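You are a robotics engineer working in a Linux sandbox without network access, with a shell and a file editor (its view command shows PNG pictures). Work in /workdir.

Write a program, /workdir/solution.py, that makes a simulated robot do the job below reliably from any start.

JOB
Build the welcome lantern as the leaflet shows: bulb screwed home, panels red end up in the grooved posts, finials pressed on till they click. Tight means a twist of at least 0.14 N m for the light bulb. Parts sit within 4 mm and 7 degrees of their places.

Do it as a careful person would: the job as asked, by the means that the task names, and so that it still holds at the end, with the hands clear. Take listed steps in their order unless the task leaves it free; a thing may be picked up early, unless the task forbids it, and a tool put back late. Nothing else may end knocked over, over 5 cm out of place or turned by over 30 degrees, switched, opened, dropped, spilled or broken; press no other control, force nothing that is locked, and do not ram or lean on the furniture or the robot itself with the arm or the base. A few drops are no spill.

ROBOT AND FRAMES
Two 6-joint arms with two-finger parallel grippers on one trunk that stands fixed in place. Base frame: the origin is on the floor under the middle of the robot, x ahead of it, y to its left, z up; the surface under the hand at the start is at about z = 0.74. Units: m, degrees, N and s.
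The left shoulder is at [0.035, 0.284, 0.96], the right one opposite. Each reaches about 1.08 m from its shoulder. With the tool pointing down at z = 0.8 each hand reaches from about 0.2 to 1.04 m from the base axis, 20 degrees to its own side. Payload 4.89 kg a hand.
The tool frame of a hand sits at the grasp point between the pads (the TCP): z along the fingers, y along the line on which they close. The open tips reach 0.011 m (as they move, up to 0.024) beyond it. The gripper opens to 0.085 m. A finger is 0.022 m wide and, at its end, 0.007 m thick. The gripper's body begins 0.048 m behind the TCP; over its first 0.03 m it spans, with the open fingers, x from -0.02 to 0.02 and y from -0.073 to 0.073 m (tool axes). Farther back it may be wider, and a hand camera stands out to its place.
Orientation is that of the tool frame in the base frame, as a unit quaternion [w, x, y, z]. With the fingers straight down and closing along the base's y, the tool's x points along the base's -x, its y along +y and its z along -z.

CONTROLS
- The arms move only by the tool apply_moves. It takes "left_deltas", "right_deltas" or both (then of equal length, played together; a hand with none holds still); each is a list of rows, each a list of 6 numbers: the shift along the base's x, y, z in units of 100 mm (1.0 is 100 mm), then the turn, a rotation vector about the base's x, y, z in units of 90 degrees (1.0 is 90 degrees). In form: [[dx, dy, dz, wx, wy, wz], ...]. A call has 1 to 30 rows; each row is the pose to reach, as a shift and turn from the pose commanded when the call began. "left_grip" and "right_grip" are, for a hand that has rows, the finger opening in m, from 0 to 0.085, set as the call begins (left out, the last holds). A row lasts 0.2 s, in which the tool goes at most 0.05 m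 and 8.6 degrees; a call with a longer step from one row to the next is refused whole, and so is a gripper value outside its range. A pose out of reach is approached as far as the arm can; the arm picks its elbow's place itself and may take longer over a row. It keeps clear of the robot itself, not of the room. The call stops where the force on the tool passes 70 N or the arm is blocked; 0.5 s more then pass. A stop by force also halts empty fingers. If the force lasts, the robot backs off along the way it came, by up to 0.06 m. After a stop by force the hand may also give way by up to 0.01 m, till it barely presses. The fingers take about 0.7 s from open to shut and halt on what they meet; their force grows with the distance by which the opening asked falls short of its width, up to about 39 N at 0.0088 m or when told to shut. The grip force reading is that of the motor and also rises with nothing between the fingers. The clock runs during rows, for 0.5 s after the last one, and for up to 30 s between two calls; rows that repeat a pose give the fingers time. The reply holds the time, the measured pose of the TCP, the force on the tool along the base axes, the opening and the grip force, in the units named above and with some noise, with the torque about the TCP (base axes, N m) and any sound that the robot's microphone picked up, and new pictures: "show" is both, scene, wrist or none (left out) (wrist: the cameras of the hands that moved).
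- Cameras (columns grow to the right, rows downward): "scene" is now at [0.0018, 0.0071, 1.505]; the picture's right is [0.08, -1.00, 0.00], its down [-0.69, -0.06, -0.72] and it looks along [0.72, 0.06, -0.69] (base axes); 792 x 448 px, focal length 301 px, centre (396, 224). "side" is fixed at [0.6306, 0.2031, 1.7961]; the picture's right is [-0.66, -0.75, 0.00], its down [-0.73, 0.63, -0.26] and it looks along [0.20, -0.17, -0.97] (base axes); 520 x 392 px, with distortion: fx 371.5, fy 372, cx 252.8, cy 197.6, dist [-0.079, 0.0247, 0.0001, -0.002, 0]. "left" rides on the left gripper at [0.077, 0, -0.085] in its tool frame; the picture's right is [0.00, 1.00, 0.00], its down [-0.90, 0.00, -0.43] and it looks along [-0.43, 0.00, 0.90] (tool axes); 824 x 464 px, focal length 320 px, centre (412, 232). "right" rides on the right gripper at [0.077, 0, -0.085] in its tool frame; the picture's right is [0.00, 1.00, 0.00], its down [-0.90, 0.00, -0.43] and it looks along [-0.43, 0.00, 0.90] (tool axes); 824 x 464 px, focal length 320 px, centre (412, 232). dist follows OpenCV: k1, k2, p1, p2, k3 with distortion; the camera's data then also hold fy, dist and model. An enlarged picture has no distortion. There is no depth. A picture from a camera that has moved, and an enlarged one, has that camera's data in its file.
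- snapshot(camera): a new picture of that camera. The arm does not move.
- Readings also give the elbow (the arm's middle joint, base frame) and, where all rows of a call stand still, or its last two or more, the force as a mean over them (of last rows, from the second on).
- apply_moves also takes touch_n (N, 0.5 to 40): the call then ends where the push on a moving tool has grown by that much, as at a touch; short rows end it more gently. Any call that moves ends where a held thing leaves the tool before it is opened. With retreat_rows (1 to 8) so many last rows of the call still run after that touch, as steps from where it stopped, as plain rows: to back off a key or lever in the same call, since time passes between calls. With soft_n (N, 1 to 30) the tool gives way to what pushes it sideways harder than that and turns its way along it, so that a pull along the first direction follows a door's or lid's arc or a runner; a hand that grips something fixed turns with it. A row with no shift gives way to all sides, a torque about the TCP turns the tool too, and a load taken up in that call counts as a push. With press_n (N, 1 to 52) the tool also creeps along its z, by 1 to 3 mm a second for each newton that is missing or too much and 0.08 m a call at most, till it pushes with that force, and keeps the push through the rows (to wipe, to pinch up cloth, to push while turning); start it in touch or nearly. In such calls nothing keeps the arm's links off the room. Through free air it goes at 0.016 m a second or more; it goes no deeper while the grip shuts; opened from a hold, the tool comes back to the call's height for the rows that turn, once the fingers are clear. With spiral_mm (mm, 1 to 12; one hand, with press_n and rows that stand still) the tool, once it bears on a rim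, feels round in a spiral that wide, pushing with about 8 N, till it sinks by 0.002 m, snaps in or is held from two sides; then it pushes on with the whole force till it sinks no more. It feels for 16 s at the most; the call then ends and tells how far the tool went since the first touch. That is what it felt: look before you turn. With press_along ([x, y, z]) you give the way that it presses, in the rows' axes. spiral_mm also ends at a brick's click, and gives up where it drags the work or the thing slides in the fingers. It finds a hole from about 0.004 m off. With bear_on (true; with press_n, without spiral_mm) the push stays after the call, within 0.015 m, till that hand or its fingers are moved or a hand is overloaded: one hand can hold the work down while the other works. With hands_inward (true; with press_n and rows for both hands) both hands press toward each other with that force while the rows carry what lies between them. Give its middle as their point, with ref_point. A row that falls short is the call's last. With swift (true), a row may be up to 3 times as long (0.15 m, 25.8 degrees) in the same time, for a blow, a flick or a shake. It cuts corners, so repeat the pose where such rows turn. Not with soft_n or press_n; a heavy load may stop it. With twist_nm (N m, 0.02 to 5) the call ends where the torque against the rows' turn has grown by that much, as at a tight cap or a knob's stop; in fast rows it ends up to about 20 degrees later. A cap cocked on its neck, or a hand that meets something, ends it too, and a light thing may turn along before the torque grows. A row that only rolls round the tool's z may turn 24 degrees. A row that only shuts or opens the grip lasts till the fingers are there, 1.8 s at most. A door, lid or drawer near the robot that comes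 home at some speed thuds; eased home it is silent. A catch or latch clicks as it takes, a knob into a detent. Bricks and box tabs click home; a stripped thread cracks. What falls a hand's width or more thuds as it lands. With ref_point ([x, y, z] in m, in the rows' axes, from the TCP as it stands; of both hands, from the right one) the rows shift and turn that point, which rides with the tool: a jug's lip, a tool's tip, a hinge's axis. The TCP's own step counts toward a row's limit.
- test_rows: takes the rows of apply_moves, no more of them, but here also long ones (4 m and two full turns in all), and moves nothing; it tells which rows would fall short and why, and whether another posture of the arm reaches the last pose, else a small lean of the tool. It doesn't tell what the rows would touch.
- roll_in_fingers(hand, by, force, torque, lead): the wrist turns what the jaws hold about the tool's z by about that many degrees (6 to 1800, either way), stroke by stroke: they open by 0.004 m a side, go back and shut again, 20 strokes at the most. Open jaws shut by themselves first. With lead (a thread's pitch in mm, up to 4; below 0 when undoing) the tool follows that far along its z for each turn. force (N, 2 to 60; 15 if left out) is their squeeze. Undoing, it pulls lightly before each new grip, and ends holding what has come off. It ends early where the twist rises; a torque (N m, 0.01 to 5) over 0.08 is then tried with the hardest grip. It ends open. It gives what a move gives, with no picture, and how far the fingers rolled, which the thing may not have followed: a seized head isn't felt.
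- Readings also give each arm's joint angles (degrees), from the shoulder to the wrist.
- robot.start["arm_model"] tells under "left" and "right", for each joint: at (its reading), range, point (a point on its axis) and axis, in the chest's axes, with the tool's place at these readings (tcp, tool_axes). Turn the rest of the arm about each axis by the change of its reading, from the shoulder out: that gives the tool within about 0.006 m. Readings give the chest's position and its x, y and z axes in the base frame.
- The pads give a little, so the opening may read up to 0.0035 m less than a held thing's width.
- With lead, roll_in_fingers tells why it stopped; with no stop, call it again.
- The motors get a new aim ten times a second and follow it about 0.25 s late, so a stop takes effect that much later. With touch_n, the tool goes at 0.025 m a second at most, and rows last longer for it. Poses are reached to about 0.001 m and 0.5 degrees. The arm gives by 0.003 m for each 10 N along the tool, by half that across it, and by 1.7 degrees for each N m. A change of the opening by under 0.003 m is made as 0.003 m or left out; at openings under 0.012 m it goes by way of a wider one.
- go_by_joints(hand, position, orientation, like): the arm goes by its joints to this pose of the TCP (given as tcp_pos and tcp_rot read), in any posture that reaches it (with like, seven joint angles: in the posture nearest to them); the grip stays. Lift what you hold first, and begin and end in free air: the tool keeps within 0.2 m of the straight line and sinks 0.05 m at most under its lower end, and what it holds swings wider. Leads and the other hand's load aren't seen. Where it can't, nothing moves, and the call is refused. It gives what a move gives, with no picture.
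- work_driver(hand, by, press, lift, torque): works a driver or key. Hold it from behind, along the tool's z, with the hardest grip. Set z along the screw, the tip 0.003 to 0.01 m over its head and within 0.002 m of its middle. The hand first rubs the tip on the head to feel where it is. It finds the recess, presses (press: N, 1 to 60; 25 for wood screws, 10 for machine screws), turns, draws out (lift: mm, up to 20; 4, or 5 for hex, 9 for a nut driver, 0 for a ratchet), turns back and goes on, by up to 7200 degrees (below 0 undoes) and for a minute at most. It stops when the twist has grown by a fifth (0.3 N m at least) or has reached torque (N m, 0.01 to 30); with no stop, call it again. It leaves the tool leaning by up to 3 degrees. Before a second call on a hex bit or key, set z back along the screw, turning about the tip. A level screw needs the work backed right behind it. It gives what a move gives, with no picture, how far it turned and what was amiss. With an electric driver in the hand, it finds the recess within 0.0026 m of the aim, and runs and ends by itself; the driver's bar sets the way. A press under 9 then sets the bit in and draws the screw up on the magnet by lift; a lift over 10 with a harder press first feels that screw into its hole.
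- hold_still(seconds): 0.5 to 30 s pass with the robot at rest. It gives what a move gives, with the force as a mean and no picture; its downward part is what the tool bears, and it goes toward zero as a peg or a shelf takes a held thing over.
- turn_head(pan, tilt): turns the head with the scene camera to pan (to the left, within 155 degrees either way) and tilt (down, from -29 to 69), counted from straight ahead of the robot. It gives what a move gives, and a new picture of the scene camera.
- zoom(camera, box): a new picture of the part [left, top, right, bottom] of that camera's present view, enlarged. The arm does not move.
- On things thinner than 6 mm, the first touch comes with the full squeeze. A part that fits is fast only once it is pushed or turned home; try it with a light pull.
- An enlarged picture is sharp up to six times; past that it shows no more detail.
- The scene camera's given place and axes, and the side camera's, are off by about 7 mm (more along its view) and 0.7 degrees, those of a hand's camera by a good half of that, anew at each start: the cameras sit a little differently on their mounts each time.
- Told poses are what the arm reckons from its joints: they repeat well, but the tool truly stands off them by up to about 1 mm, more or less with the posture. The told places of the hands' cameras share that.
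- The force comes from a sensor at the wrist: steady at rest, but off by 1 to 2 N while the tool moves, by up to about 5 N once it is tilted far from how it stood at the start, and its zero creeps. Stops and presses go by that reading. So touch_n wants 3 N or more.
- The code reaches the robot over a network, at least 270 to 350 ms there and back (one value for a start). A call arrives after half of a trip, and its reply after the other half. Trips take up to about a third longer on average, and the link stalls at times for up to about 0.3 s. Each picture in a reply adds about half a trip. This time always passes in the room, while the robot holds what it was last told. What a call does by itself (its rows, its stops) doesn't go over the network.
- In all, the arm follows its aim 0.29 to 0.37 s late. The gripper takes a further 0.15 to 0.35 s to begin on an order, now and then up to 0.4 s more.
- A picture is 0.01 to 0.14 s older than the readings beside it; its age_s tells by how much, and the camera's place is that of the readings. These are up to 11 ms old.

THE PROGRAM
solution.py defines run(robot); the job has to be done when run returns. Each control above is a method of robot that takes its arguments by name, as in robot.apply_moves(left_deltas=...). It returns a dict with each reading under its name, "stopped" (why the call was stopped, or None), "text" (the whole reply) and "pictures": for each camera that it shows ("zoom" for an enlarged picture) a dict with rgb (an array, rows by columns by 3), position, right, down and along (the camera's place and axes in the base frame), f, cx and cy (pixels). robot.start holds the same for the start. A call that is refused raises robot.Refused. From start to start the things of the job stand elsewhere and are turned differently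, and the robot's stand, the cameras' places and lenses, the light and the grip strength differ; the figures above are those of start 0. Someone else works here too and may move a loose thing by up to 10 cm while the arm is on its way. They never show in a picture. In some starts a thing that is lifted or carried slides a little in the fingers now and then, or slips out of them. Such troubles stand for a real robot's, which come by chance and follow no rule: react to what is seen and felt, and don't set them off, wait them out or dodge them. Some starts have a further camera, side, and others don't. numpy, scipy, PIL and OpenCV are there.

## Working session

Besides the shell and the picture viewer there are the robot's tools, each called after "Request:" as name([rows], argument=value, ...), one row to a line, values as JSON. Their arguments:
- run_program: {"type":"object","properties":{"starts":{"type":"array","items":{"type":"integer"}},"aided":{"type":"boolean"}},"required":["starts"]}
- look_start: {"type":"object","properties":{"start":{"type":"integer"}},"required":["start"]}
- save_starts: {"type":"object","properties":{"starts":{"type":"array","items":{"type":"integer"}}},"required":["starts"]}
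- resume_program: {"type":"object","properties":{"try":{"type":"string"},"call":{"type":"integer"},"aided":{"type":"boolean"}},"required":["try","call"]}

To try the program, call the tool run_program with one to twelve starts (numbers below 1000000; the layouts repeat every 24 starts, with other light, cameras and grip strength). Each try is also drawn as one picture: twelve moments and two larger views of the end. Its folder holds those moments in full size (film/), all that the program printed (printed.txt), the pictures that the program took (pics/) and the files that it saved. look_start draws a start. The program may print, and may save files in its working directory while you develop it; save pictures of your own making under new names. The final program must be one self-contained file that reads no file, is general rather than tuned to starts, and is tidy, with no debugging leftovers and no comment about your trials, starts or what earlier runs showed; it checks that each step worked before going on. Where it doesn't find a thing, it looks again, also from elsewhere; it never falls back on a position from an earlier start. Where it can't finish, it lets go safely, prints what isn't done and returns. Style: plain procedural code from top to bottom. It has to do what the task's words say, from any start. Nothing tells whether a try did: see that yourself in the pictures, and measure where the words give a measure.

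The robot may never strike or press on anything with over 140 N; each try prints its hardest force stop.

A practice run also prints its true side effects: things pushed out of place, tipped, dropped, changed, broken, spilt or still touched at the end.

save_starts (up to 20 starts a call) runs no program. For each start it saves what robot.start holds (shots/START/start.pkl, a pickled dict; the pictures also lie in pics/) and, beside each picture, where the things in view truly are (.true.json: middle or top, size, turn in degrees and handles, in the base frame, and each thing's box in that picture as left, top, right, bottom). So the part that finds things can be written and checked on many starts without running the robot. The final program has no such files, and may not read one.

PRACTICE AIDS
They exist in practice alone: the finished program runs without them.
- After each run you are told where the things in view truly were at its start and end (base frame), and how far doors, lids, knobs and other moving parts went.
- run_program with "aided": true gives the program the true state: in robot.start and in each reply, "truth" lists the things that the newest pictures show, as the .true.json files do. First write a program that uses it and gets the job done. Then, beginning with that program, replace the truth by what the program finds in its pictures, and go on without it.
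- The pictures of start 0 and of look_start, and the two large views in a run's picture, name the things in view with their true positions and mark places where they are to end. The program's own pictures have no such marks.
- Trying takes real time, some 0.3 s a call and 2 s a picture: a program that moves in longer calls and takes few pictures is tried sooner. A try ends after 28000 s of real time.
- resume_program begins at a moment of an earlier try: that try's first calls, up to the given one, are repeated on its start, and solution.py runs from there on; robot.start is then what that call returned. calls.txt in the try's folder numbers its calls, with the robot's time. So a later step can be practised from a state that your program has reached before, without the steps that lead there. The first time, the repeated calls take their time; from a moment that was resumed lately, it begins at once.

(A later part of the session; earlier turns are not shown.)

Request:
resume_program(try="024_start72", call=118, aided=true)

```text
start 72: the program ran to its end; ended at 1890 s after 452 calls; force stops 1, the hardest at 174 N; side effects: wl bulb on the floor; picture: runs/027_start72/film.png
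truly, at the start (base frame, m): lantern base middle [0.751, -0.001, 0.768], turned -118.0 degrees; brass ring middle [0.634, -0.237, 0.747], turned -141.0 degrees; grooved post middle [0.871, 0.448, 0.828], turned -89.0 degrees; silk panel middle [0.863, -0.199, 0.809], turned -2.0 degrees; grooved post middle [0.872, 0.398, 0.828], turned 1.0 degrees; silk panel middle [0.861, -0.249, 0.809], turned -2.0 degrees; grooved post middle [0.873, 0.348, 0.828], turned -89.0 degrees; silk panel middle [0.859, -0.298, 0.809], turned -2.0 degrees; grooved post middle [0.874, 0.298, 0.828], turned 91.0 degrees; silk panel middle [0.857, -0.343, 0.809], turned -2.0 degrees; top frame middle [0.695, 0.281, 0.758], turned -96.0 degrees; light bulb middle [0.933, 0.158, 0.756], turned 88.0 degrees; brass finial middle [0.726, 0.149, 0.749], turned -85.0 degrees; brass finial middle [1.037, 0.008, 0.749], turned 134.0 degrees; brass finial middle [0.651, -0.135, 0.749], turned -126.0 degrees; brass finial middle [0.64, -0.329, 0.749], turned -75.0 degrees
truly, at the end (base frame, m): lantern base middle [0.71, 0.0, 0.768], turned -118.0 degrees; brass ring middle [0.711, 0.0, 0.777], turned -150.0 degrees; grooved post middle [0.871, 0.448, 0.828], turned -89.0 degrees; silk panel middle [0.863, -0.199, 0.809], turned -2.0 degrees; grooved post middle [0.872, 0.398, 0.828], turned 1.0 degrees; silk panel middle [0.861, -0.249, 0.809], turned -2.0 degrees; grooved post middle [0.873, 0.348, 0.828], turned -89.0 degrees; silk panel middle [0.859, -0.298, 0.809], turned -2.0 degrees; grooved post middle [0.874, 0.298, 0.828], turned 91.0 degrees; silk panel middle [0.857, -0.343, 0.809], turned -2.0 degrees; top frame middle [0.695, 0.281, 0.758], turned -96.0 degrees; light bulb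 middle [0.219, 2.431, 0.016], turned -127.0 degrees; brass finial middle [0.726, 0.149, 0.749], turned -85.0 degrees; brass finial middle [1.037, 0.008, 0.749], turned 134.0 degrees; brass finial middle [0.651, -0.135, 0.749], turned -126.0 degrees; brass finial middle [0.64, -0.329, 0.749], turned -75.0 degrees
bulb: the fingers did not close on the screw
bulb: the bulb is not where it was seen
Not done: frame, panel 1, panel 2, panel 3, panel 4, post 1, post 2, post 3, post 4, finial 1, finial 2, finial 3, finial 4, bulb
```

Request:
resume_program(try="025_start105", call=236, aided=true)

```text
start 105: the program ran to its end; ended at 1699 s after 335 calls; force stops 0; side effects: none; picture: runs/028_start105/film.png
truly, at the start (base frame, m): lantern base middle [0.844, -0.065, 0.768], turned -102.0 degrees; brass ring middle [0.635, -0.26, 0.747], turned -80.0 degrees; grooved post middle [0.88, 0.351, 0.828], turned -92.0 degrees; silk panel middle [0.863, -0.262, 0.809], turned 0.0 degrees; grooved post middle [0.878, 0.301, 0.828], turned -2.0 degrees; silk panel middle [0.864, -0.312, 0.809], turned 0.0 degrees; grooved post middle [0.876, 0.251, 0.828], turned -92.0 degrees; silk panel middle [0.864, -0.362, 0.809], turned 0.0 degrees; grooved post middle [0.874, 0.201, 0.828], turned 88.0 degrees; silk panel middle [0.864, -0.407, 0.809], turned 0.0 degrees; top frame middle [0.702, 0.204, 0.758], turned -106.0 degrees; light bulb middle [1.003, 0.096, 0.756], turned 78.0 degrees; brass finial middle [0.928, -0.182, 0.749], turned 84.0 degrees; brass finial middle [0.7, -0.13, 0.749], turned -161.0 degrees; brass finial middle [0.706, -0.344, 0.749], turned -165.0 degrees; brass finial middle [0.748, -0.388, 0.749], turned -100.0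 degrees
truly, at the end (base frame, m): lantern base middle [0.71, -0.009, 0.768], turned -106.0 degrees; brass ring middle [0.711, -0.009, 0.777], turned -96.0 degrees; grooved post middle [0.88, 0.351, 0.828], turned -92.0 degrees; silk panel middle [0.863, -0.262, 0.809], turned 0.0 degrees; grooved post middle [0.878, 0.301, 0.828], turned -2.0 degrees; silk panel middle [0.864, -0.312, 0.809], turned 0.0 degrees; grooved post middle [0.876, 0.251, 0.828], turned -92.0 degrees; silk panel middle [0.864, -0.362, 0.809], turned 0.0 degrees; grooved post middle [0.874, 0.201, 0.828], turned 88.0 degrees; silk panel middle [0.864, -0.407, 0.809], turned 0.0 degrees; top frame middle [0.703, 0.204, 0.758], turned -106.0 degrees; light bulb middle [0.71, -0.009, 0.815], turned -95.0 degrees; brass finial middle [0.928, -0.182, 0.749], turned 84.0 degrees; brass finial middle [0.732, -0.273, 0.749], turned -39.0 degrees; brass finial middle [0.706, -0.344, 0.749], turned -165.0 degrees; brass finial middle [0.748, -0.388, 0.749], turned -100.0 degrees
Not done: frame, panel 1, panel 2, panel 3, panel 4, post 1, post 2, post 3, post 4, finial 1, finial 2, finial 3, finial 4
```

```bash
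cd /workdir && ls && ls dev && wc -l dev/p*.py
```

```text
dev
dev_v1
pics
runs
shots
solution.py
start0
tools.py
build.sh
dbg.py
e1.py
e10.py
e11.py
e12.py
e13.py
e14.py
e15.py
e16.py
e2.py
e3.py
e4.py
e5.py
e6.py
e7.py
e8.py
e9.py
ecommon.py
ed.py
fit0.py
k0l.npy
k0r.npy
layouts.pkl
lib0.py
lost.py
m1.py
m2.py
m3.py
m4.py
m5.py
mklay.py
mo.py
off.py
p1_core.py
p2_vision.py
p3_looking.py
p4_finding.py
p5_handling.py
p6_fallen.py
p7_job.py
par.sh
sim.py
t1.py
t10.py
t11.py
t12.py
t13.py
t14.py
t15.py
t16.py
t17.py
t18.py
t19.py
t2.py
t20.py
t21.py
t22.py
t23.py
t24.py
t25.py
t3.py
t4.py
t5.py
t6.py
t7.py
t8.py
t9.py
   460 dev/p1_core.py
   335 dev/p2_vision.py
   276 dev/p3_looking.py
   323 dev/p4_finding.py
   373 dev/p5_handling.py
   204 dev/p6_fallen.py
   213 dev/p7_job.py
  2184 total
```

```bash
cd /workdir && ls runs/027_start72 | head -80 && cut -c1-220 runs/027_start72/log.txt | head -120
```

```text
calls.txt
film
film.png
log.txt
o007_examinebulb.jpg
o008_examinebulb.jpg
o009_examinebulb.jpg
o010_examinebulb.jpg
o011_examinebulb.jpg
o012_examinebulb.jpg
o013_examinebulb.jpg
pics
printed.txt
solution.py
state_37.pkl
state_44.pkl
state_451.pkl
v001_survey.pkl
v002_survey.pkl
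v003_survey.pkl
v004_survey.pkl
v005_survey.pkl
v006_survey.pkl
v007_examinebulb.pkl
v008_examinebulb.pkl
v009_examinebulb.pkl
v010_examinebulb.pkl
v011_examinebulb.pkl
v012_examinebulb.pkl
v013_examinebulb.pkl
v014_survey.pkl
v015_survey.pkl
v016_survey.pkl
v017_survey.pkl
v018_survey.pkl
v019_survey.pkl
v020_survey.pkl
v021_survey.pkl
v022_survey.pkl
v023_survey.pkl
v024_survey.pkl
v025_survey.pkl
v026_survey.pkl
v027_survey.pkl
v028_survey.pkl
v029_survey.pkl
v030_survey.pkl
v031_survey.pkl
v032_survey.pkl
v033_survey.pkl
v034_survey.pkl
v035_survey.pkl
v036_survey.pkl
v037_survey.pkl
v038_survey.pkl
v039_survey.pkl
v040_survey.pkl
v041_survey.pkl
v042_survey.pkl
v043_survey.pkl
v044_survey.pkl
v045_survey.pkl
v046_survey.pkl
v047_survey.pkl
v048_survey.pkl
v049_survey.pkl
v050_survey.pkl
v051_survey.pkl
v052_survey.pkl
v053_survey.pkl
v054_survey.pkl
v055_survey.pkl
v056_survey.pkl
v057_survey.pkl
v058_survey.pkl
v059_survey.pkl
v060_survey.pkl
v061_survey.pkl
v062_survey.pkl
v063_survey.pkl
RESUME /workdir/runs/024_start72/state_118.pkl 314.9
===== search 314.9
  still there? base (0.710 -0.000 0.770) yaw 62 lean 0>0 0.89
  still there? frame (0.695 0.281 0.762) yaw -96 lean 0>0 0.88
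  still there? panel rack (0.860 -0.272 0.740) yaw 178 lean 0>0 0.86
  still there? post rack (0.873 0.349 0.740) yaw -179 lean 0>0 0.88
  found finial 1 (0.730 0.136 0.748) yaw 112 lean 84>112 merit 0.85 err [-1 -2  1] yaw -85 tilt 84
  found finial 2 (1.046 0.004 0.748) yaw 151 lean 84>151 merit 0.83 err [-1  1  1] yaw 134 tilt 84
  found finial 3 (0.637 -0.330 0.740) yaw -26 lean 0>0 merit 0.80 err [-3 -1  3] yaw -75 tilt 84
  found finial 4 (0.652 -0.135 0.740) yaw -6 lean 0>0 merit 0.80 err [1 0 3] yaw -126 tilt 84
    cand bulb (0.652 0.409 0.732) yaw 180 lean 179>71 merit 0.43 share 0.73 0 err [ 0  2 -1] yaw -169 tilt 180
    cand bulb (0.652 0.409 0.732) yaw 180 lean 179>71 merit 0.42 share 0.73 0 err [ 0  2 -1] yaw -169 tilt 180
    cand bulb (0.652 0.408 0.733) yaw 180 lean 180>-0 merit 0.35 share 0.76 0 err [0 1 0] yaw -169 tilt 180
    cand bulb (0.652 0.408 0.733) yaw 180 lean 180>-0 merit 0.35 share 0.76 0 err [0 1 0] yaw -169 tilt 180
    cand bulb (0.652 0.408 0.733) yaw 180 lean 180>-0 merit 0.33 share 0.76 0 err [0 1 0] yaw -169 tilt 180
    cand bulb (0.652 0.408 0.733) yaw 180 lean 180>-0 merit 0.33 share 0.76 0 err [0 1 0] yaw -169 tilt 180
  found bulb (0.652 0.409 0.732) yaw 180 lean 179>71 score 1.16 err [ 0  2 -1] yaw -169 tilt 180
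===== bulb 357.6
  7 t 371 examine bulb left (0.651 0.408 0.732) yaw -130 lean 179>121 share 0.56 err [-1  1 -1] yaw -169 tilt 180
  8 t 377 examine bulb left (0.651 0.408 0.732) yaw -139 lean 179>113 share 0.71 err [-1  1  0] yaw -169 tilt 180
  9 t 383 examine bulb left (0.652 0.408 0.733) yaw -176 lean 180>4 share 0.65 err [0 1 0] yaw -169 tilt 180
 10 t 388 examine bulb left (0.651 0.408 0.733) yaw 132 lean 180>-48 share 0.73 err [-1  1  1] yaw -169 tilt 180
 11 t 394 examine bulb left (0.651 0.408 0.733) yaw 131 lean 180>-49 share 0.79 err [-1  1  0] yaw -169 tilt 180
   grip bulb left (0.635 0.403 0.789) yaw 15 lean 53>-165 [0.0001 0.    ]
      > apply_moves 406.6 stopped in row 1 (left hand): the force on the tool passed its limit at 174 N (the readings are from after the stop); the commanded pose is now the measured one ['heard: thud, thud, thud']
   closed on bulb 0.0 0.1 [ 0.8  2.4 -0.9] off [-0.0139  0.0024 -0.0057]
      > apply_moves 408.5 None ['heard: thud, thud, thud, thud']
TROUBLE bulb the fingers did not close on the screw
STATE 37 419.0
===== bulb 419.0
 12 t 423 examine bulb left (0.650 0.396 0.760) yaw -97 lean 100>83 share 0.28 err [  429 -2049   747] yaw -127 tilt 72
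 13 t 429 examine bulb left (0.651 0.387 0.760) yaw -12 lean 100>168 share 0.35 err [  446 -2047   747] yaw -127 tilt 72
TROUBLE bulb the bulb is not where it was seen
STATE 44 437.2
===== search 437.2
  still there? base (0.711 -0.000 0.770) yaw 62 lean 0>0 0.89
  still there? frame (0.695 0.281 0.762) yaw -96 lean 0>0 0.88
  still there? panel rack (0.860 -0.272 0.740) yaw 178 lean 0>0 0.87
  still there? post rack (0.873 0.349 0.740) yaw -179 lean 0>0 0.89
  found finial 1 (0.729 0.159 0.748) yaw -104 lean 84>-104 merit 0.84 err [ 0 -1  1] yaw -85 tilt 84
  found finial 2 (1.046 0.004 0.748) yaw 157 lean 84>157 merit 0.84 err [-2  0  1] yaw 134 tilt 84
  found finial 3 (0.640 -0.142 0.748) yaw 32 lean 84>32 merit 0.81 err [ 0 -1  1] yaw -126 tilt 84
  found finial 4 (0.639 -0.325 0.740) yaw -52 lean 0>0 merit 0.80 err [-1  4  3] yaw -75 tilt 84
===== search 479.6
  still there? base (0.710 -0.000 0.770) yaw 62 lean 0>0 0.89
  still there? frame (0.695 0.281 0.762) yaw -96 lean 0>0 0.87
  still there? panel rack (0.860 -0.272 0.740) yaw 178 lean 0>0 0.88
  still there? post rack (0.873 0.349 0.740) yaw -179 lean 0>0 0.92
  found finial 1 (0.729 0.138 0.748) yaw 109 lean 84>109 merit 0.85 err [-1  0  1] yaw -85 tilt 84
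  found finial 2 (1.046 0.003 0.748) yaw 154 lean 84>154 merit 0.83 err [-2  0  1] yaw 134 tilt 84
  found finial 3 (0.660 -0.130 0.748) yaw -149 lean 84>-149 merit 0.82 err [-2 -1  1] yaw -126 tilt 84
  found finial 4 (0.641 -0.342 0.748) yaw 95 lean 84>95 merit 0.80 err [ 0 -1  1] yaw -75 tilt 84
===== search 531.0
  still there? base (0.710 -0.000 0.770) yaw 62 lean 0>0 0.89
  still there? frame (0.695 0.281 0.762) yaw -96 lean 0>0 0.89
  still there? panel rack (0.860 -0.271 0.740) yaw 178 lean 0>0 0.87
  still there? post rack (0.873 0.349 0.740) yaw -179 lean 0>0 0.89
  found finial 1 (0.729 0.159 0.748) yaw -105 lean 84>-105 merit 0.84 err [ 0 -1  1] yaw -85 tilt 84
  found finial 2 (0.641 -0.142 0.748) yaw 32 lean 84>32 merit 0.83 err [ 0 -1  1] yaw -126 tilt 84
  found finial 3 (1.046 0.003 0.748) yaw 154 lean 84>154 merit 0.83 err [-1  0  1] yaw 134 tilt 84
  found finial 4 (0.639 -0.334 0.740) yaw 53 lean 0>0 merit 0.80 err [-1 -5  3] yaw -75 tilt 84
===== search 580.8
  still there? base (0.710 -0.000 0.770) yaw 62 lean 0>0 0.91
  still there? frame (0.695 0.281 0.762) yaw -96 lean 0>0 0.89
  still there? panel rack (0.860 -0.272 0.740) yaw 178 lean 0>0 0.88
  still there? post rack (0.873 0.349 0.740) yaw -179 lean 0>0 0.88
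  found finial 1 (0.731 0.158 0.748) yaw -110 lean 84>-110 merit 0.84 err [ 0 -3  1] yaw -85 tilt 84
  found finial 2 (1.048 0.004 0.748) yaw 160 lean 84>160 merit 0.83 err [-1  0  1] yaw 134 tilt 84
  found finial 3 (0.655 -0.127 0.748) yaw -124 lean 84>-124 merit 0.83 err [-3 -2  1] yaw -126 tilt 84
  found finial 4 (0.643 -0.332 0.740) yaw 147 lean 0>0 merit 0.80 err [ 3 -3  3] yaw -75 tilt 84
===== search 630.6
  still there? base (0.710 -0.000 0.770) yaw 62 lean 0>0 0.9
  still there? frame (0.695 0.281 0.762) yaw -96 lean 0>0 0.9
  still there? panel rack (0.860 -0.271 0.740) yaw 178 lean 0>0 0.86
  still there? post rack (0.873 0.349 0.740) yaw -179 lean 0>0 0.92
  found finial 1 (0.729 0.158 0.748) yaw -104 lean 84>-104 merit 0.85 err [ 0 -3  1] yaw -85 tilt 84
  found finial 2 (1.025 0.014 0.748) yaw -19 lean 84>-19 merit 0.83 err [-1  2  1] yaw 134 tilt 84
  found finial 3 (0.659 -0.131 0.748) yaw -147 lean 84>-147 merit 0.82 err [-2 -2  1] yaw -126 tilt 84
  found finial 4 (0.642 -0.342 0.748) yaw 96 lean 84>96 merit 0.80 err [ 0 -1  1] yaw -75 tilt 84
===== search 681.4
  still there? base (0.710 -0.000 0.770) yaw 62 lean 0>0 0.89
  still there? frame (0.694 0.281 0.762) yaw -96 lean 0>0 0.88
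  still there? panel rack (0.860 -0.271 0.740) yaw 178 lean 0>0 0.84
  still there? post rack (0.873 0.349 0.740) yaw -179 lean 0>0 0.9
  found finial 1 (0.730 0.137 0.748) yaw 110 lean 84>110 merit 0.85 err [0 0 1] yaw -85 tilt 84
  found finial 2 (1.045 0.004 0.748) yaw 154 lean 84>154 merit 0.84 err [-3  1  1] yaw 134 tilt 84
  found finial 3 (0.641 -0.141 0.748) yaw 32 lean 84>32 merit 0.83 err [0 0 1] yaw -126 tilt 84
  found finial 4 (0.643 -0.342 0.748) yaw 101 lean 84>101 merit 0.80 err [ 1 -1  1] yaw -75 tilt 84
===== search 730.8
  still there? base (0.711 -0.000 0.770) yaw 62 lean 0>0 0.88
  still there? frame (0.695 0.281 0.762) yaw -96 lean 0>0 0.9
  still there? panel rack (0.860 -0.271 0.740) yaw 178 lean 0>0 0.87
  still there? post rack (0.873 0.349 0.740) yaw -179 lean 0>0 0.88
  found finial 1 (0.730 0.135 0.748) yaw 110 lean 84>110 merit 0.85 err [ 0 -3  1] yaw -85 tilt 84
  found finial 2 (1.047 0.004 0.748) yaw 159 lean 84>159 merit 0.83 err [-1  0  1] yaw 134 tilt 84
  found finial 3 (0.641 -0.141 0.748) yaw 33 lean 84>33 merit 0.83 err [0 0 1] yaw -126 tilt 84
  found finial 4 (0.640 -0.334 0.740) yaw 60 lean 0>0 merit 0.80 err [ 0 -5  3] yaw -75 tilt 84
===== search 780.6
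  still there? base (0.710 -0.000 0.770) yaw 62 lean 0>0 0.89
  still there? frame (0.695 0.281 0.762) yaw -96 lean 0>0 0.89
  still there? panel rack (0.860 -0.271 0.740) yaw 178 lean 0>0 0.87
  still there? post rack (0.873 0.349 0.740) yaw -179 lean 0>0 0.91
  found finial 1 (0.729 0.159 0.748) yaw -105 lean 84>-105 merit 0.85 err [ 0 -2  1] yaw -85 tilt 84
  found finial 2 (0.641 -0.142 0.748) yaw 35 lean 84>35 merit 0.84 err [0 0 1] yaw -126 tilt 84
  found finial 3 (1.046 0.003 0.748) yaw 148 lean 84>148 merit 0.83 err [-1  1  1] yaw 134 tilt 84
  found finial 4 (0.642 -0.342 0.748) yaw 99 lean 84>99 merit 0.80 err [ 0 -1  1] yaw -75 tilt 84
===== search 830.7
  still there? base (0.710 -0.000 0.770) yaw 62 lean 0>0 0.87
  still there? frame (0.695 0.281 0.762) yaw -96 lean 0>0 0.92
  still there? panel rack (0.860 -0.271 0.740) yaw 178 lean 0>0 0.89
  still there? post rack (0.873 0.349 0.740) yaw -179 lean 0>0 0.9
  found finial 1 (0.727 0.137 0.748) yaw 102 lean 84>102 merit 0.84 err [-1 -1  1] yaw -85 tilt 84
  found finial 2 (0.641 -0.143 0.748) yaw 31 lean 84>31 merit 0.84 err [ 0 -1  1] yaw -126 tilt 84
  found finial 3 (1.025 0.014 0.748) yaw -27 lean 84>-27 merit 0.84 err [-1  1  1] yaw 134 tilt 84
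  found finial 4 (0.643 -0.332 0.740) yaw 147 lean 0>0 merit 0.80 err [ 3 -3  3] yaw -75 tilt 84
===== search 881.4
  still there? base (0.710 -0.000 0.770) yaw 62 lean 0>0 0.89
  still there? frame (0.695 0.281 0.762) yaw -96 lean 0>0 0.88
  still there? panel rack (0.860 -0.272 0.740) yaw 178 lean 0>0 0.86
  still there? post rack (0.873 0.349 0.740) yaw -179 lean 0>0 0.9
```

```bash
cd /workdir && cat dev/p6_fallen.py && sed -n 140,160p runs/027_start72/calls.txt | cut -c1-400
```

```text
# ---------------------------------------------------------------- parts that no grip reaches

def strokes(name):
    """Ways to push a part toward the open, as (cost, first and last place of the fingertips)."""
    T = things[name]
    skin, centre = extent(name, T), middle(name, T) * [1, 1, 0]
    shadow = skin * [1, 1, 0] + (TABLE + 0.003) * Z
    tips = np.vstack([circle(0.012, z, n=8) for z in (0, 0.02, 0.04)])
    backs, lengths = np.arange(0, 0.11, 0.002), np.arange(0.02, 0.19, 0.01)
    sunk = min(distance_to_things(skin, [name]).min(), 0) - 0.002
    for direction in circle(1, 0):
        moves = lengths[:, None, None] * direction
        ends = centre + moves[:, 0]
        free = np.logical_and.accumulate(distance_to_things(skin + moves, [name]).min(1) > sunk)
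        reach = np.min([np.linalg.norm((ends - shoulder(hand))[:, :2], axis=1) for hand in SIDE], 0)
        room = distance_to_things(shadow + moves, [name]).min(1)
        costs = (10 * lengths + 3 * rise(-room, -0.035, 0) + 2 * (room < 0.003) + 30 * np.maximum(reach - 0.8, 0)
                 + 20 * rise(-inland(ends), -0.09, -0.02) + 0.3 * tries["shove " + name] * chance.random())
        for height in np.arange(TABLE + 0.0015, skin[:, 2].max() - 0.0015, 0.002):
            trail = centre + height * Z - backs[:, None] * direction
            met = distance_to(trail[:, None] + np.arange(0.0015, 0.02, 0.002)[:, None] * Z, name, T).min(1) < 0.0003
            if not met.any():
                continue
            way = trail[met][-1] + np.r_[-0.02, -0.01, 0, lengths - 0.008][:, None] * direction
            clear = np.logical_and.accumulate(distance_to_things(way[:, None] + tips, [name]).min(1) > 0.001)[3:]
            if (free & clear).any():
                k = np.where(free & clear, costs, np.inf).argmin()
                yield costs[k], way[0], way[k + 3]
            if (clear >= free).all():
                break


def shove(name):
    """Pushes a part with the shut fingertips off what it leans on, out of a corner, or nearer."""
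    turns = np.array([shift(z=0.011 * abs(np.sin(np.radians(tilt)))) @ pointing(yaw, tilt) @ shift(z=-fingertip(0))
                      for yaw in range(0, 360, 15) for tilt in range(-60, 61, 15)])
    best = (np.inf, None)
    for (cost, first, last), hand in itertools.product(sorted(strokes(name), key=lambda stroke: stroke[0]), SIDE):
        poses = shift(*first) @ turns
        costs = cost + awkwardness(hand, poses, 0, []) / 4 + strain(hand, poses @ STANDOFF) / 20
        for point in np.linspace(first, last, 7)[1:]:
            left = costs < best[0]
            costs[left] += awkwardness(hand, shift(*point) @ turns[left], 0, [name]) / 24
        if costs.min() < best[0]:
            best = (costs.min(), (hand, poses[costs.argmin()], last - first))
    if best[1] is None:
        raise Trouble(f"the {kind_of(name)} is out of reach")
    hand, G, motion = best[1]
    tries["shove " + name] += 1
    park(OTHER[hand])
    travel(hand, G @ STANDOFF, 0)
    set_grip(hand, 0)
    T = things.pop(name)
    if straight(hand, G, 0.004, touch_n=4):
        G = shift(z=0.001) @ tool(hand)
    settle(hand, G)
    stopped = straight(hand, shift(*motion) @ G, 0.005, touch_n=7)
    log('   shove', name, hand, fmt(G @ DOWN), motion.round(3), 'went', (tool(hand) - G)[:3, 3].round(3), stopped, force(hand)); now['shoved'] = (name, T, motion) #D
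    straight(hand, shift(*-0.004 * unit(motion)) @ tool(hand) @ STANDOFF, 0.008, touch_n=10)


# A panel is too wide for the fingers, so one that lies flat is dragged till its red end juts over the table's edge.
# Its state is a turn, a distance from that edge and a place along it, counted in steps.
TURNS, DEPTHS, ALONG = np.arange(-180, 180, 15), np.arange(0.026, 0.56, 0.01), np.arange(-0.62, 0.625, 0.01)
# It follows the fingertips round only while it also moves on.
MOVES = [(a, i * (1 + abs(a)), j * (1 + abs(a))) for a in (-1, 0, 1) for i in (-1, 0, 1) for j in (-1, 0, 1) if i or j]
DRAG_GAP = 0.079


def flat_pose(angle, depth, along):
    return now["table"] @ shift(depth, along) @ turn(Z, angle) @ RESTING["panel"][0]


def flat_state(T):
    local = inv(now["table"]) @ T
    across = np.cross(local[:3, 0], Z) * np.sign(local[2, 1])
    return heading(across), *middle("panel", local)[:2]


def lies_flat(T):
    return abs(T[2, 1]) > 0.997 and middle("panel", T)[2] < TABLE + 0.006


def drag_costs(name):
    """For each state of the panel, how much it is to be shunned. Small parts count little: they can be laid aside."""
    fine = lattice(np.arange(-0.064, 0.65, 0.005), np.arange(-0.71, 0.712, 0.005), [0.003]).reshape(143, -1, 3)
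    points, inner = apply(now["table"], fine), np.s_[18:17 + 2 * len(DEPTHS):2, 18:17 + 2 * len(ALONG):2]
    any_room, room = [distance_to_things(points, [name] + others).astype(np.float32) for others in ([], small_loose_parts())]
    far = 8 * rise(np.min([np.linalg.norm((points - shoulder(hand))[..., :2], axis=2) for hand in SIDE], 0), 0.9, 1.02)
    costs = []
    for angle in TURNS:
        footprint = np.zeros((35, 35), np.uint8)
        corners = 17 + apply(turn(Z, angle), oblong(0.064, 0.049, 0))[:, 1::-1] / 0.005
        cv2.fillConvexPoly(footprint, corners.round().astype(np.int32), 1)
        gap, any_gap = cv2.erode(room, footprint), cv2.erode(any_room, footprint)
        overlap = cv2.filter2D(rise(-room, -0.005, 0), -1, footprint / footprint.sum())
        cost = 1 + far + 2 * rise(-any_gap, -0.012, 0) + 2 * rise(-gap, -0.02, 0) + 60 * rise(-gap, -0.004, 0) + 1500 * overlap
        costs.append(cost[inner] + 20 * (DEPTHS[:, None] < 0.07) * (abs(wrap(angle - 180)) > 15))
    return np.array(costs)


def way_to_edge(name):
    """The states through which the panel is best dragged to a place where a hand can take it."""
    costs = drag_costs(name)
    offered = np.array([flat_pose(180, DEPTHS[0], y) for y in ALONG])
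    grips = [offered @ shift(z=-0.012) @ S @ pointing(0, tilt) @ shift(z=-0.016) for S in QUARTERS[::2] for tilt in (0, -22, 22)]
    values = np.full(np.add(costs.shape, (0, 4, 4)), np.inf)
    inner = values[:, 2:-2, 2:-2]
    taking = np.min([awkwardness(hand, G, gap_for(name), [name], 98) + strain(hand, G @ STANDOFF, 98)
                     for hand in SIDE for G in grips], 0)
    inner[0, 0] = costs[0, 0] + 5 * np.maximum.reduce([np.roll(taking, k) for k in (-1, 0, 1)])
    for _, (a, i, j) in itertools.product(range(30), MOVES):
        onward = np.roll(values, -a, 0)[:, 2 + i:2 + i + len(DEPTHS), 2 + j:2 + j + len(ALONG)]
        np.minimum(inner, onward + costs * np.hypot(i, j), out=inner)
    angle, depth, along = flat_state(things[name])
    way = [(abs(wrap(TURNS - angle)).argmin(), abs(DEPTHS - depth).argmin(), abs(ALONG - along).argmin())]
    while way[-1][:2] != (0, 0):
        a, i, j = way[-1]
        way.append(min((((a + da) % len(TURNS), i + di, j + dj) for da, di, dj in MOVES),
                       key=lambda s: values[s[0], s[1] + 2, s[2] + 2] + costs[way[-1]] * np.hypot(s[1] - i, s[2] - j)))
        if len(way) > 100 or not np.isfinite(values[way[-1][0], way[-1][1] + 2, way[-1][2] + 2]):
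            raise Trouble("there is no way to drag the panel")
    return [(TURNS[a], DEPTHS[i], ALONG[j]) for a, i, j in way]


def choose_press(name, motions):
    """The hand and pose in which the open fingertips best take the panel through these motions; and how many of them."""
    T = things[name]
    face = T @ shift(z=-0.064) @ turn(X, -90 * np.sign(T[2, 1])) @ shift(z=0.002)
    tips, best = oblong(0.011, DRAG_GAP / 2 + 0.007, 0), (np.inf, None)
    feet = [shift(x, y) @ S for x in (0, -0.015, 0.015, -0.035, 0.035) for y in (0, -0.015, 0.015, -0.03, 0.03, -0.048, 0.048)
            for S in SPINS[::2]]
    feet = [F for F in feet if (abs(apply(F, tips)[:, :2]) < (0.047, 0.06)).all()]
    choices = [(face @ F, face @ F @ shift(z=0.011 * abs(np.sin(np.radians(tilt)))) @ pointing(0, tilt) @ shift(z=-fingertip(DRAG_GAP)),
                (tilt / 25) ** 2 + 400 * (F[:2, 3] ** 2).sum()) for F in feet for tilt in range(-45, 46, 15)]
    feet, poses, extra = map(np.array, zip(*choices))
    for hand in SIDE:
        costs = extra + strain(hand, shift(z=0.04) @ poses)
        for count, M in enumerate([UPRIGHT] + motions):
            costs[inland(placed(M @ feet, tips)).min(1) < 0.008] = np.inf
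            left = np.isfinite(costs)
            costs[left] += awkwardness(hand, M @ poses[left], DRAG_GAP, [name]) / 4
            if count and costs.min() - 3 * count < best[0]:
                best = (costs.min() - 3 * count, (hand, poses[costs.argmin()], count))
    if best[1] is None:
        raise Trouble("the fallen panel is out of reach")
    return best[1]


def drag_stroke(name, way):
    """Presses the fingertips lightly on the panel, and drags it over the first steps of the way."""
    T = things[name]
    motions = [flat_pose(*step) @ inv(T) for step in way[1:6] or way]
    hand, G, count = choose_press(name, motions)
    park(OTHER[hand])
    travel(hand, shift(z=0.025) @ G, DRAG_GAP)
    straight(hand, shift(z=-0.005) @ G, 0.003, touch_n=3)
    pressing = {"press_n": 5, "press_along": [0, 0, -1]}
    play(hand, [tool(hand)] * 3, **pressing)
    corners = [M @ tool(hand) for M in [UPRIGHT] + motions[:count]]
    play(hand, [P for A, B in zip(corners, corners[1:]) for P in between(A, B, 0.005)] + corners[-1:], **pressing)
    log('   stroke', hand, np.round(flat_state(T), 3).tolist(), count, 'of', len(way) - 1, np.round(flat_state(motions[count - 1] @ T), 3).tolist(), force(hand)) #D
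    things[name] = flat_pose(*flat_state(tool(hand) @ inv(corners[0]) @ T))
    straight(hand, shift(z=0.05) @ tool(hand), touch_n=8)
    return hand


def drag_to_edge(name):
    """Drags a flat panel to the table's edge, looking after each stroke."""
    things[name] = flat_pose(*flat_state(things[name]))
    for _ in range(14):
        way = way_to_edge(name)
        swept = np.vstack([extent(name, flat_pose(*step)) for step in way[2:] or way])
        for other in small_loose_parts():
            if distance_to(swept, other, things[other]).min() < 0.002 and tries["clear " + other] < 2:
                tries["clear " + other] += 1
                return lay_aside(other, swept)
        hand = drag_stroke(name, way)
        T = things[name]
        view = take_picture(hand, extent(name, T), 0.03)
        guesses = [turn_about(T, a, middle(name, T)) for a in sorted(range(-45, 46, 3), key=abs)]
        things[name], share = best_fit(name, guesses, [view], UPRIGHT, (0.005, 0.005, 0, 0, 0, 5), (X, Y), 0.025)
        note('dragged', hand, view, [(name, things[name])], share) #D
        if share < 0.5:
            del things[name]
            raise Trouble("the panel did not follow the fingers")
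        angle, depth, _ = flat_state(things[name])
        if abs(wrap(angle - 180)) < 9 and depth < DEPTHS[0] + 0.006:
            return


def rescue_panel(name):
    """Brings a fallen panel a step nearer to where its red end can be taken."""
    goals = [(flat_pose(angle, depth, y) @ S, abs(wrap(angle - 180)) / 90) for y in np.arange(-0.55, 0.56, 0.05) for S in QUARTERS[::2]
             for angle, depth in ((180, 0.026), (90, 0.014), (-90, 0.014), (0, 0.026))]
    goals = [(P, cost) for P, cost in goals if distance_to_things(extent(name, P), [name]).min() > 0.02]
    if lies_flat(things[name]):
        drag_to_edge(name)
    elif choose(name, goals, 0.015) and (hand := take(name, lambda: goals, 0.015)):
        set_down(hand, goals)
    else:
        shove(name)
140 388.6 s zoom
141 393.6 s apply_moves
142 393.9 s zoom
143 396.2 s apply_moves
144 398.4 s apply_moves
145 399.8 s apply_moves
146 401.1 s apply_moves
147 402.5 s apply_moves
148 404.8 s apply_moves
149 406.6 s apply_moves
150 408.5 s apply_moves
151 410.3 s apply_moves
152 410.6 s zoom
153 413.9 s apply_moves
154 417.7 s apply_moves
155 419.0 s hold_still
156 423.2 s apply_moves
157 423.4 s zoom
158 428.7 s apply_moves
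159 429.0 s zoom
160 431.6 s zoom
```

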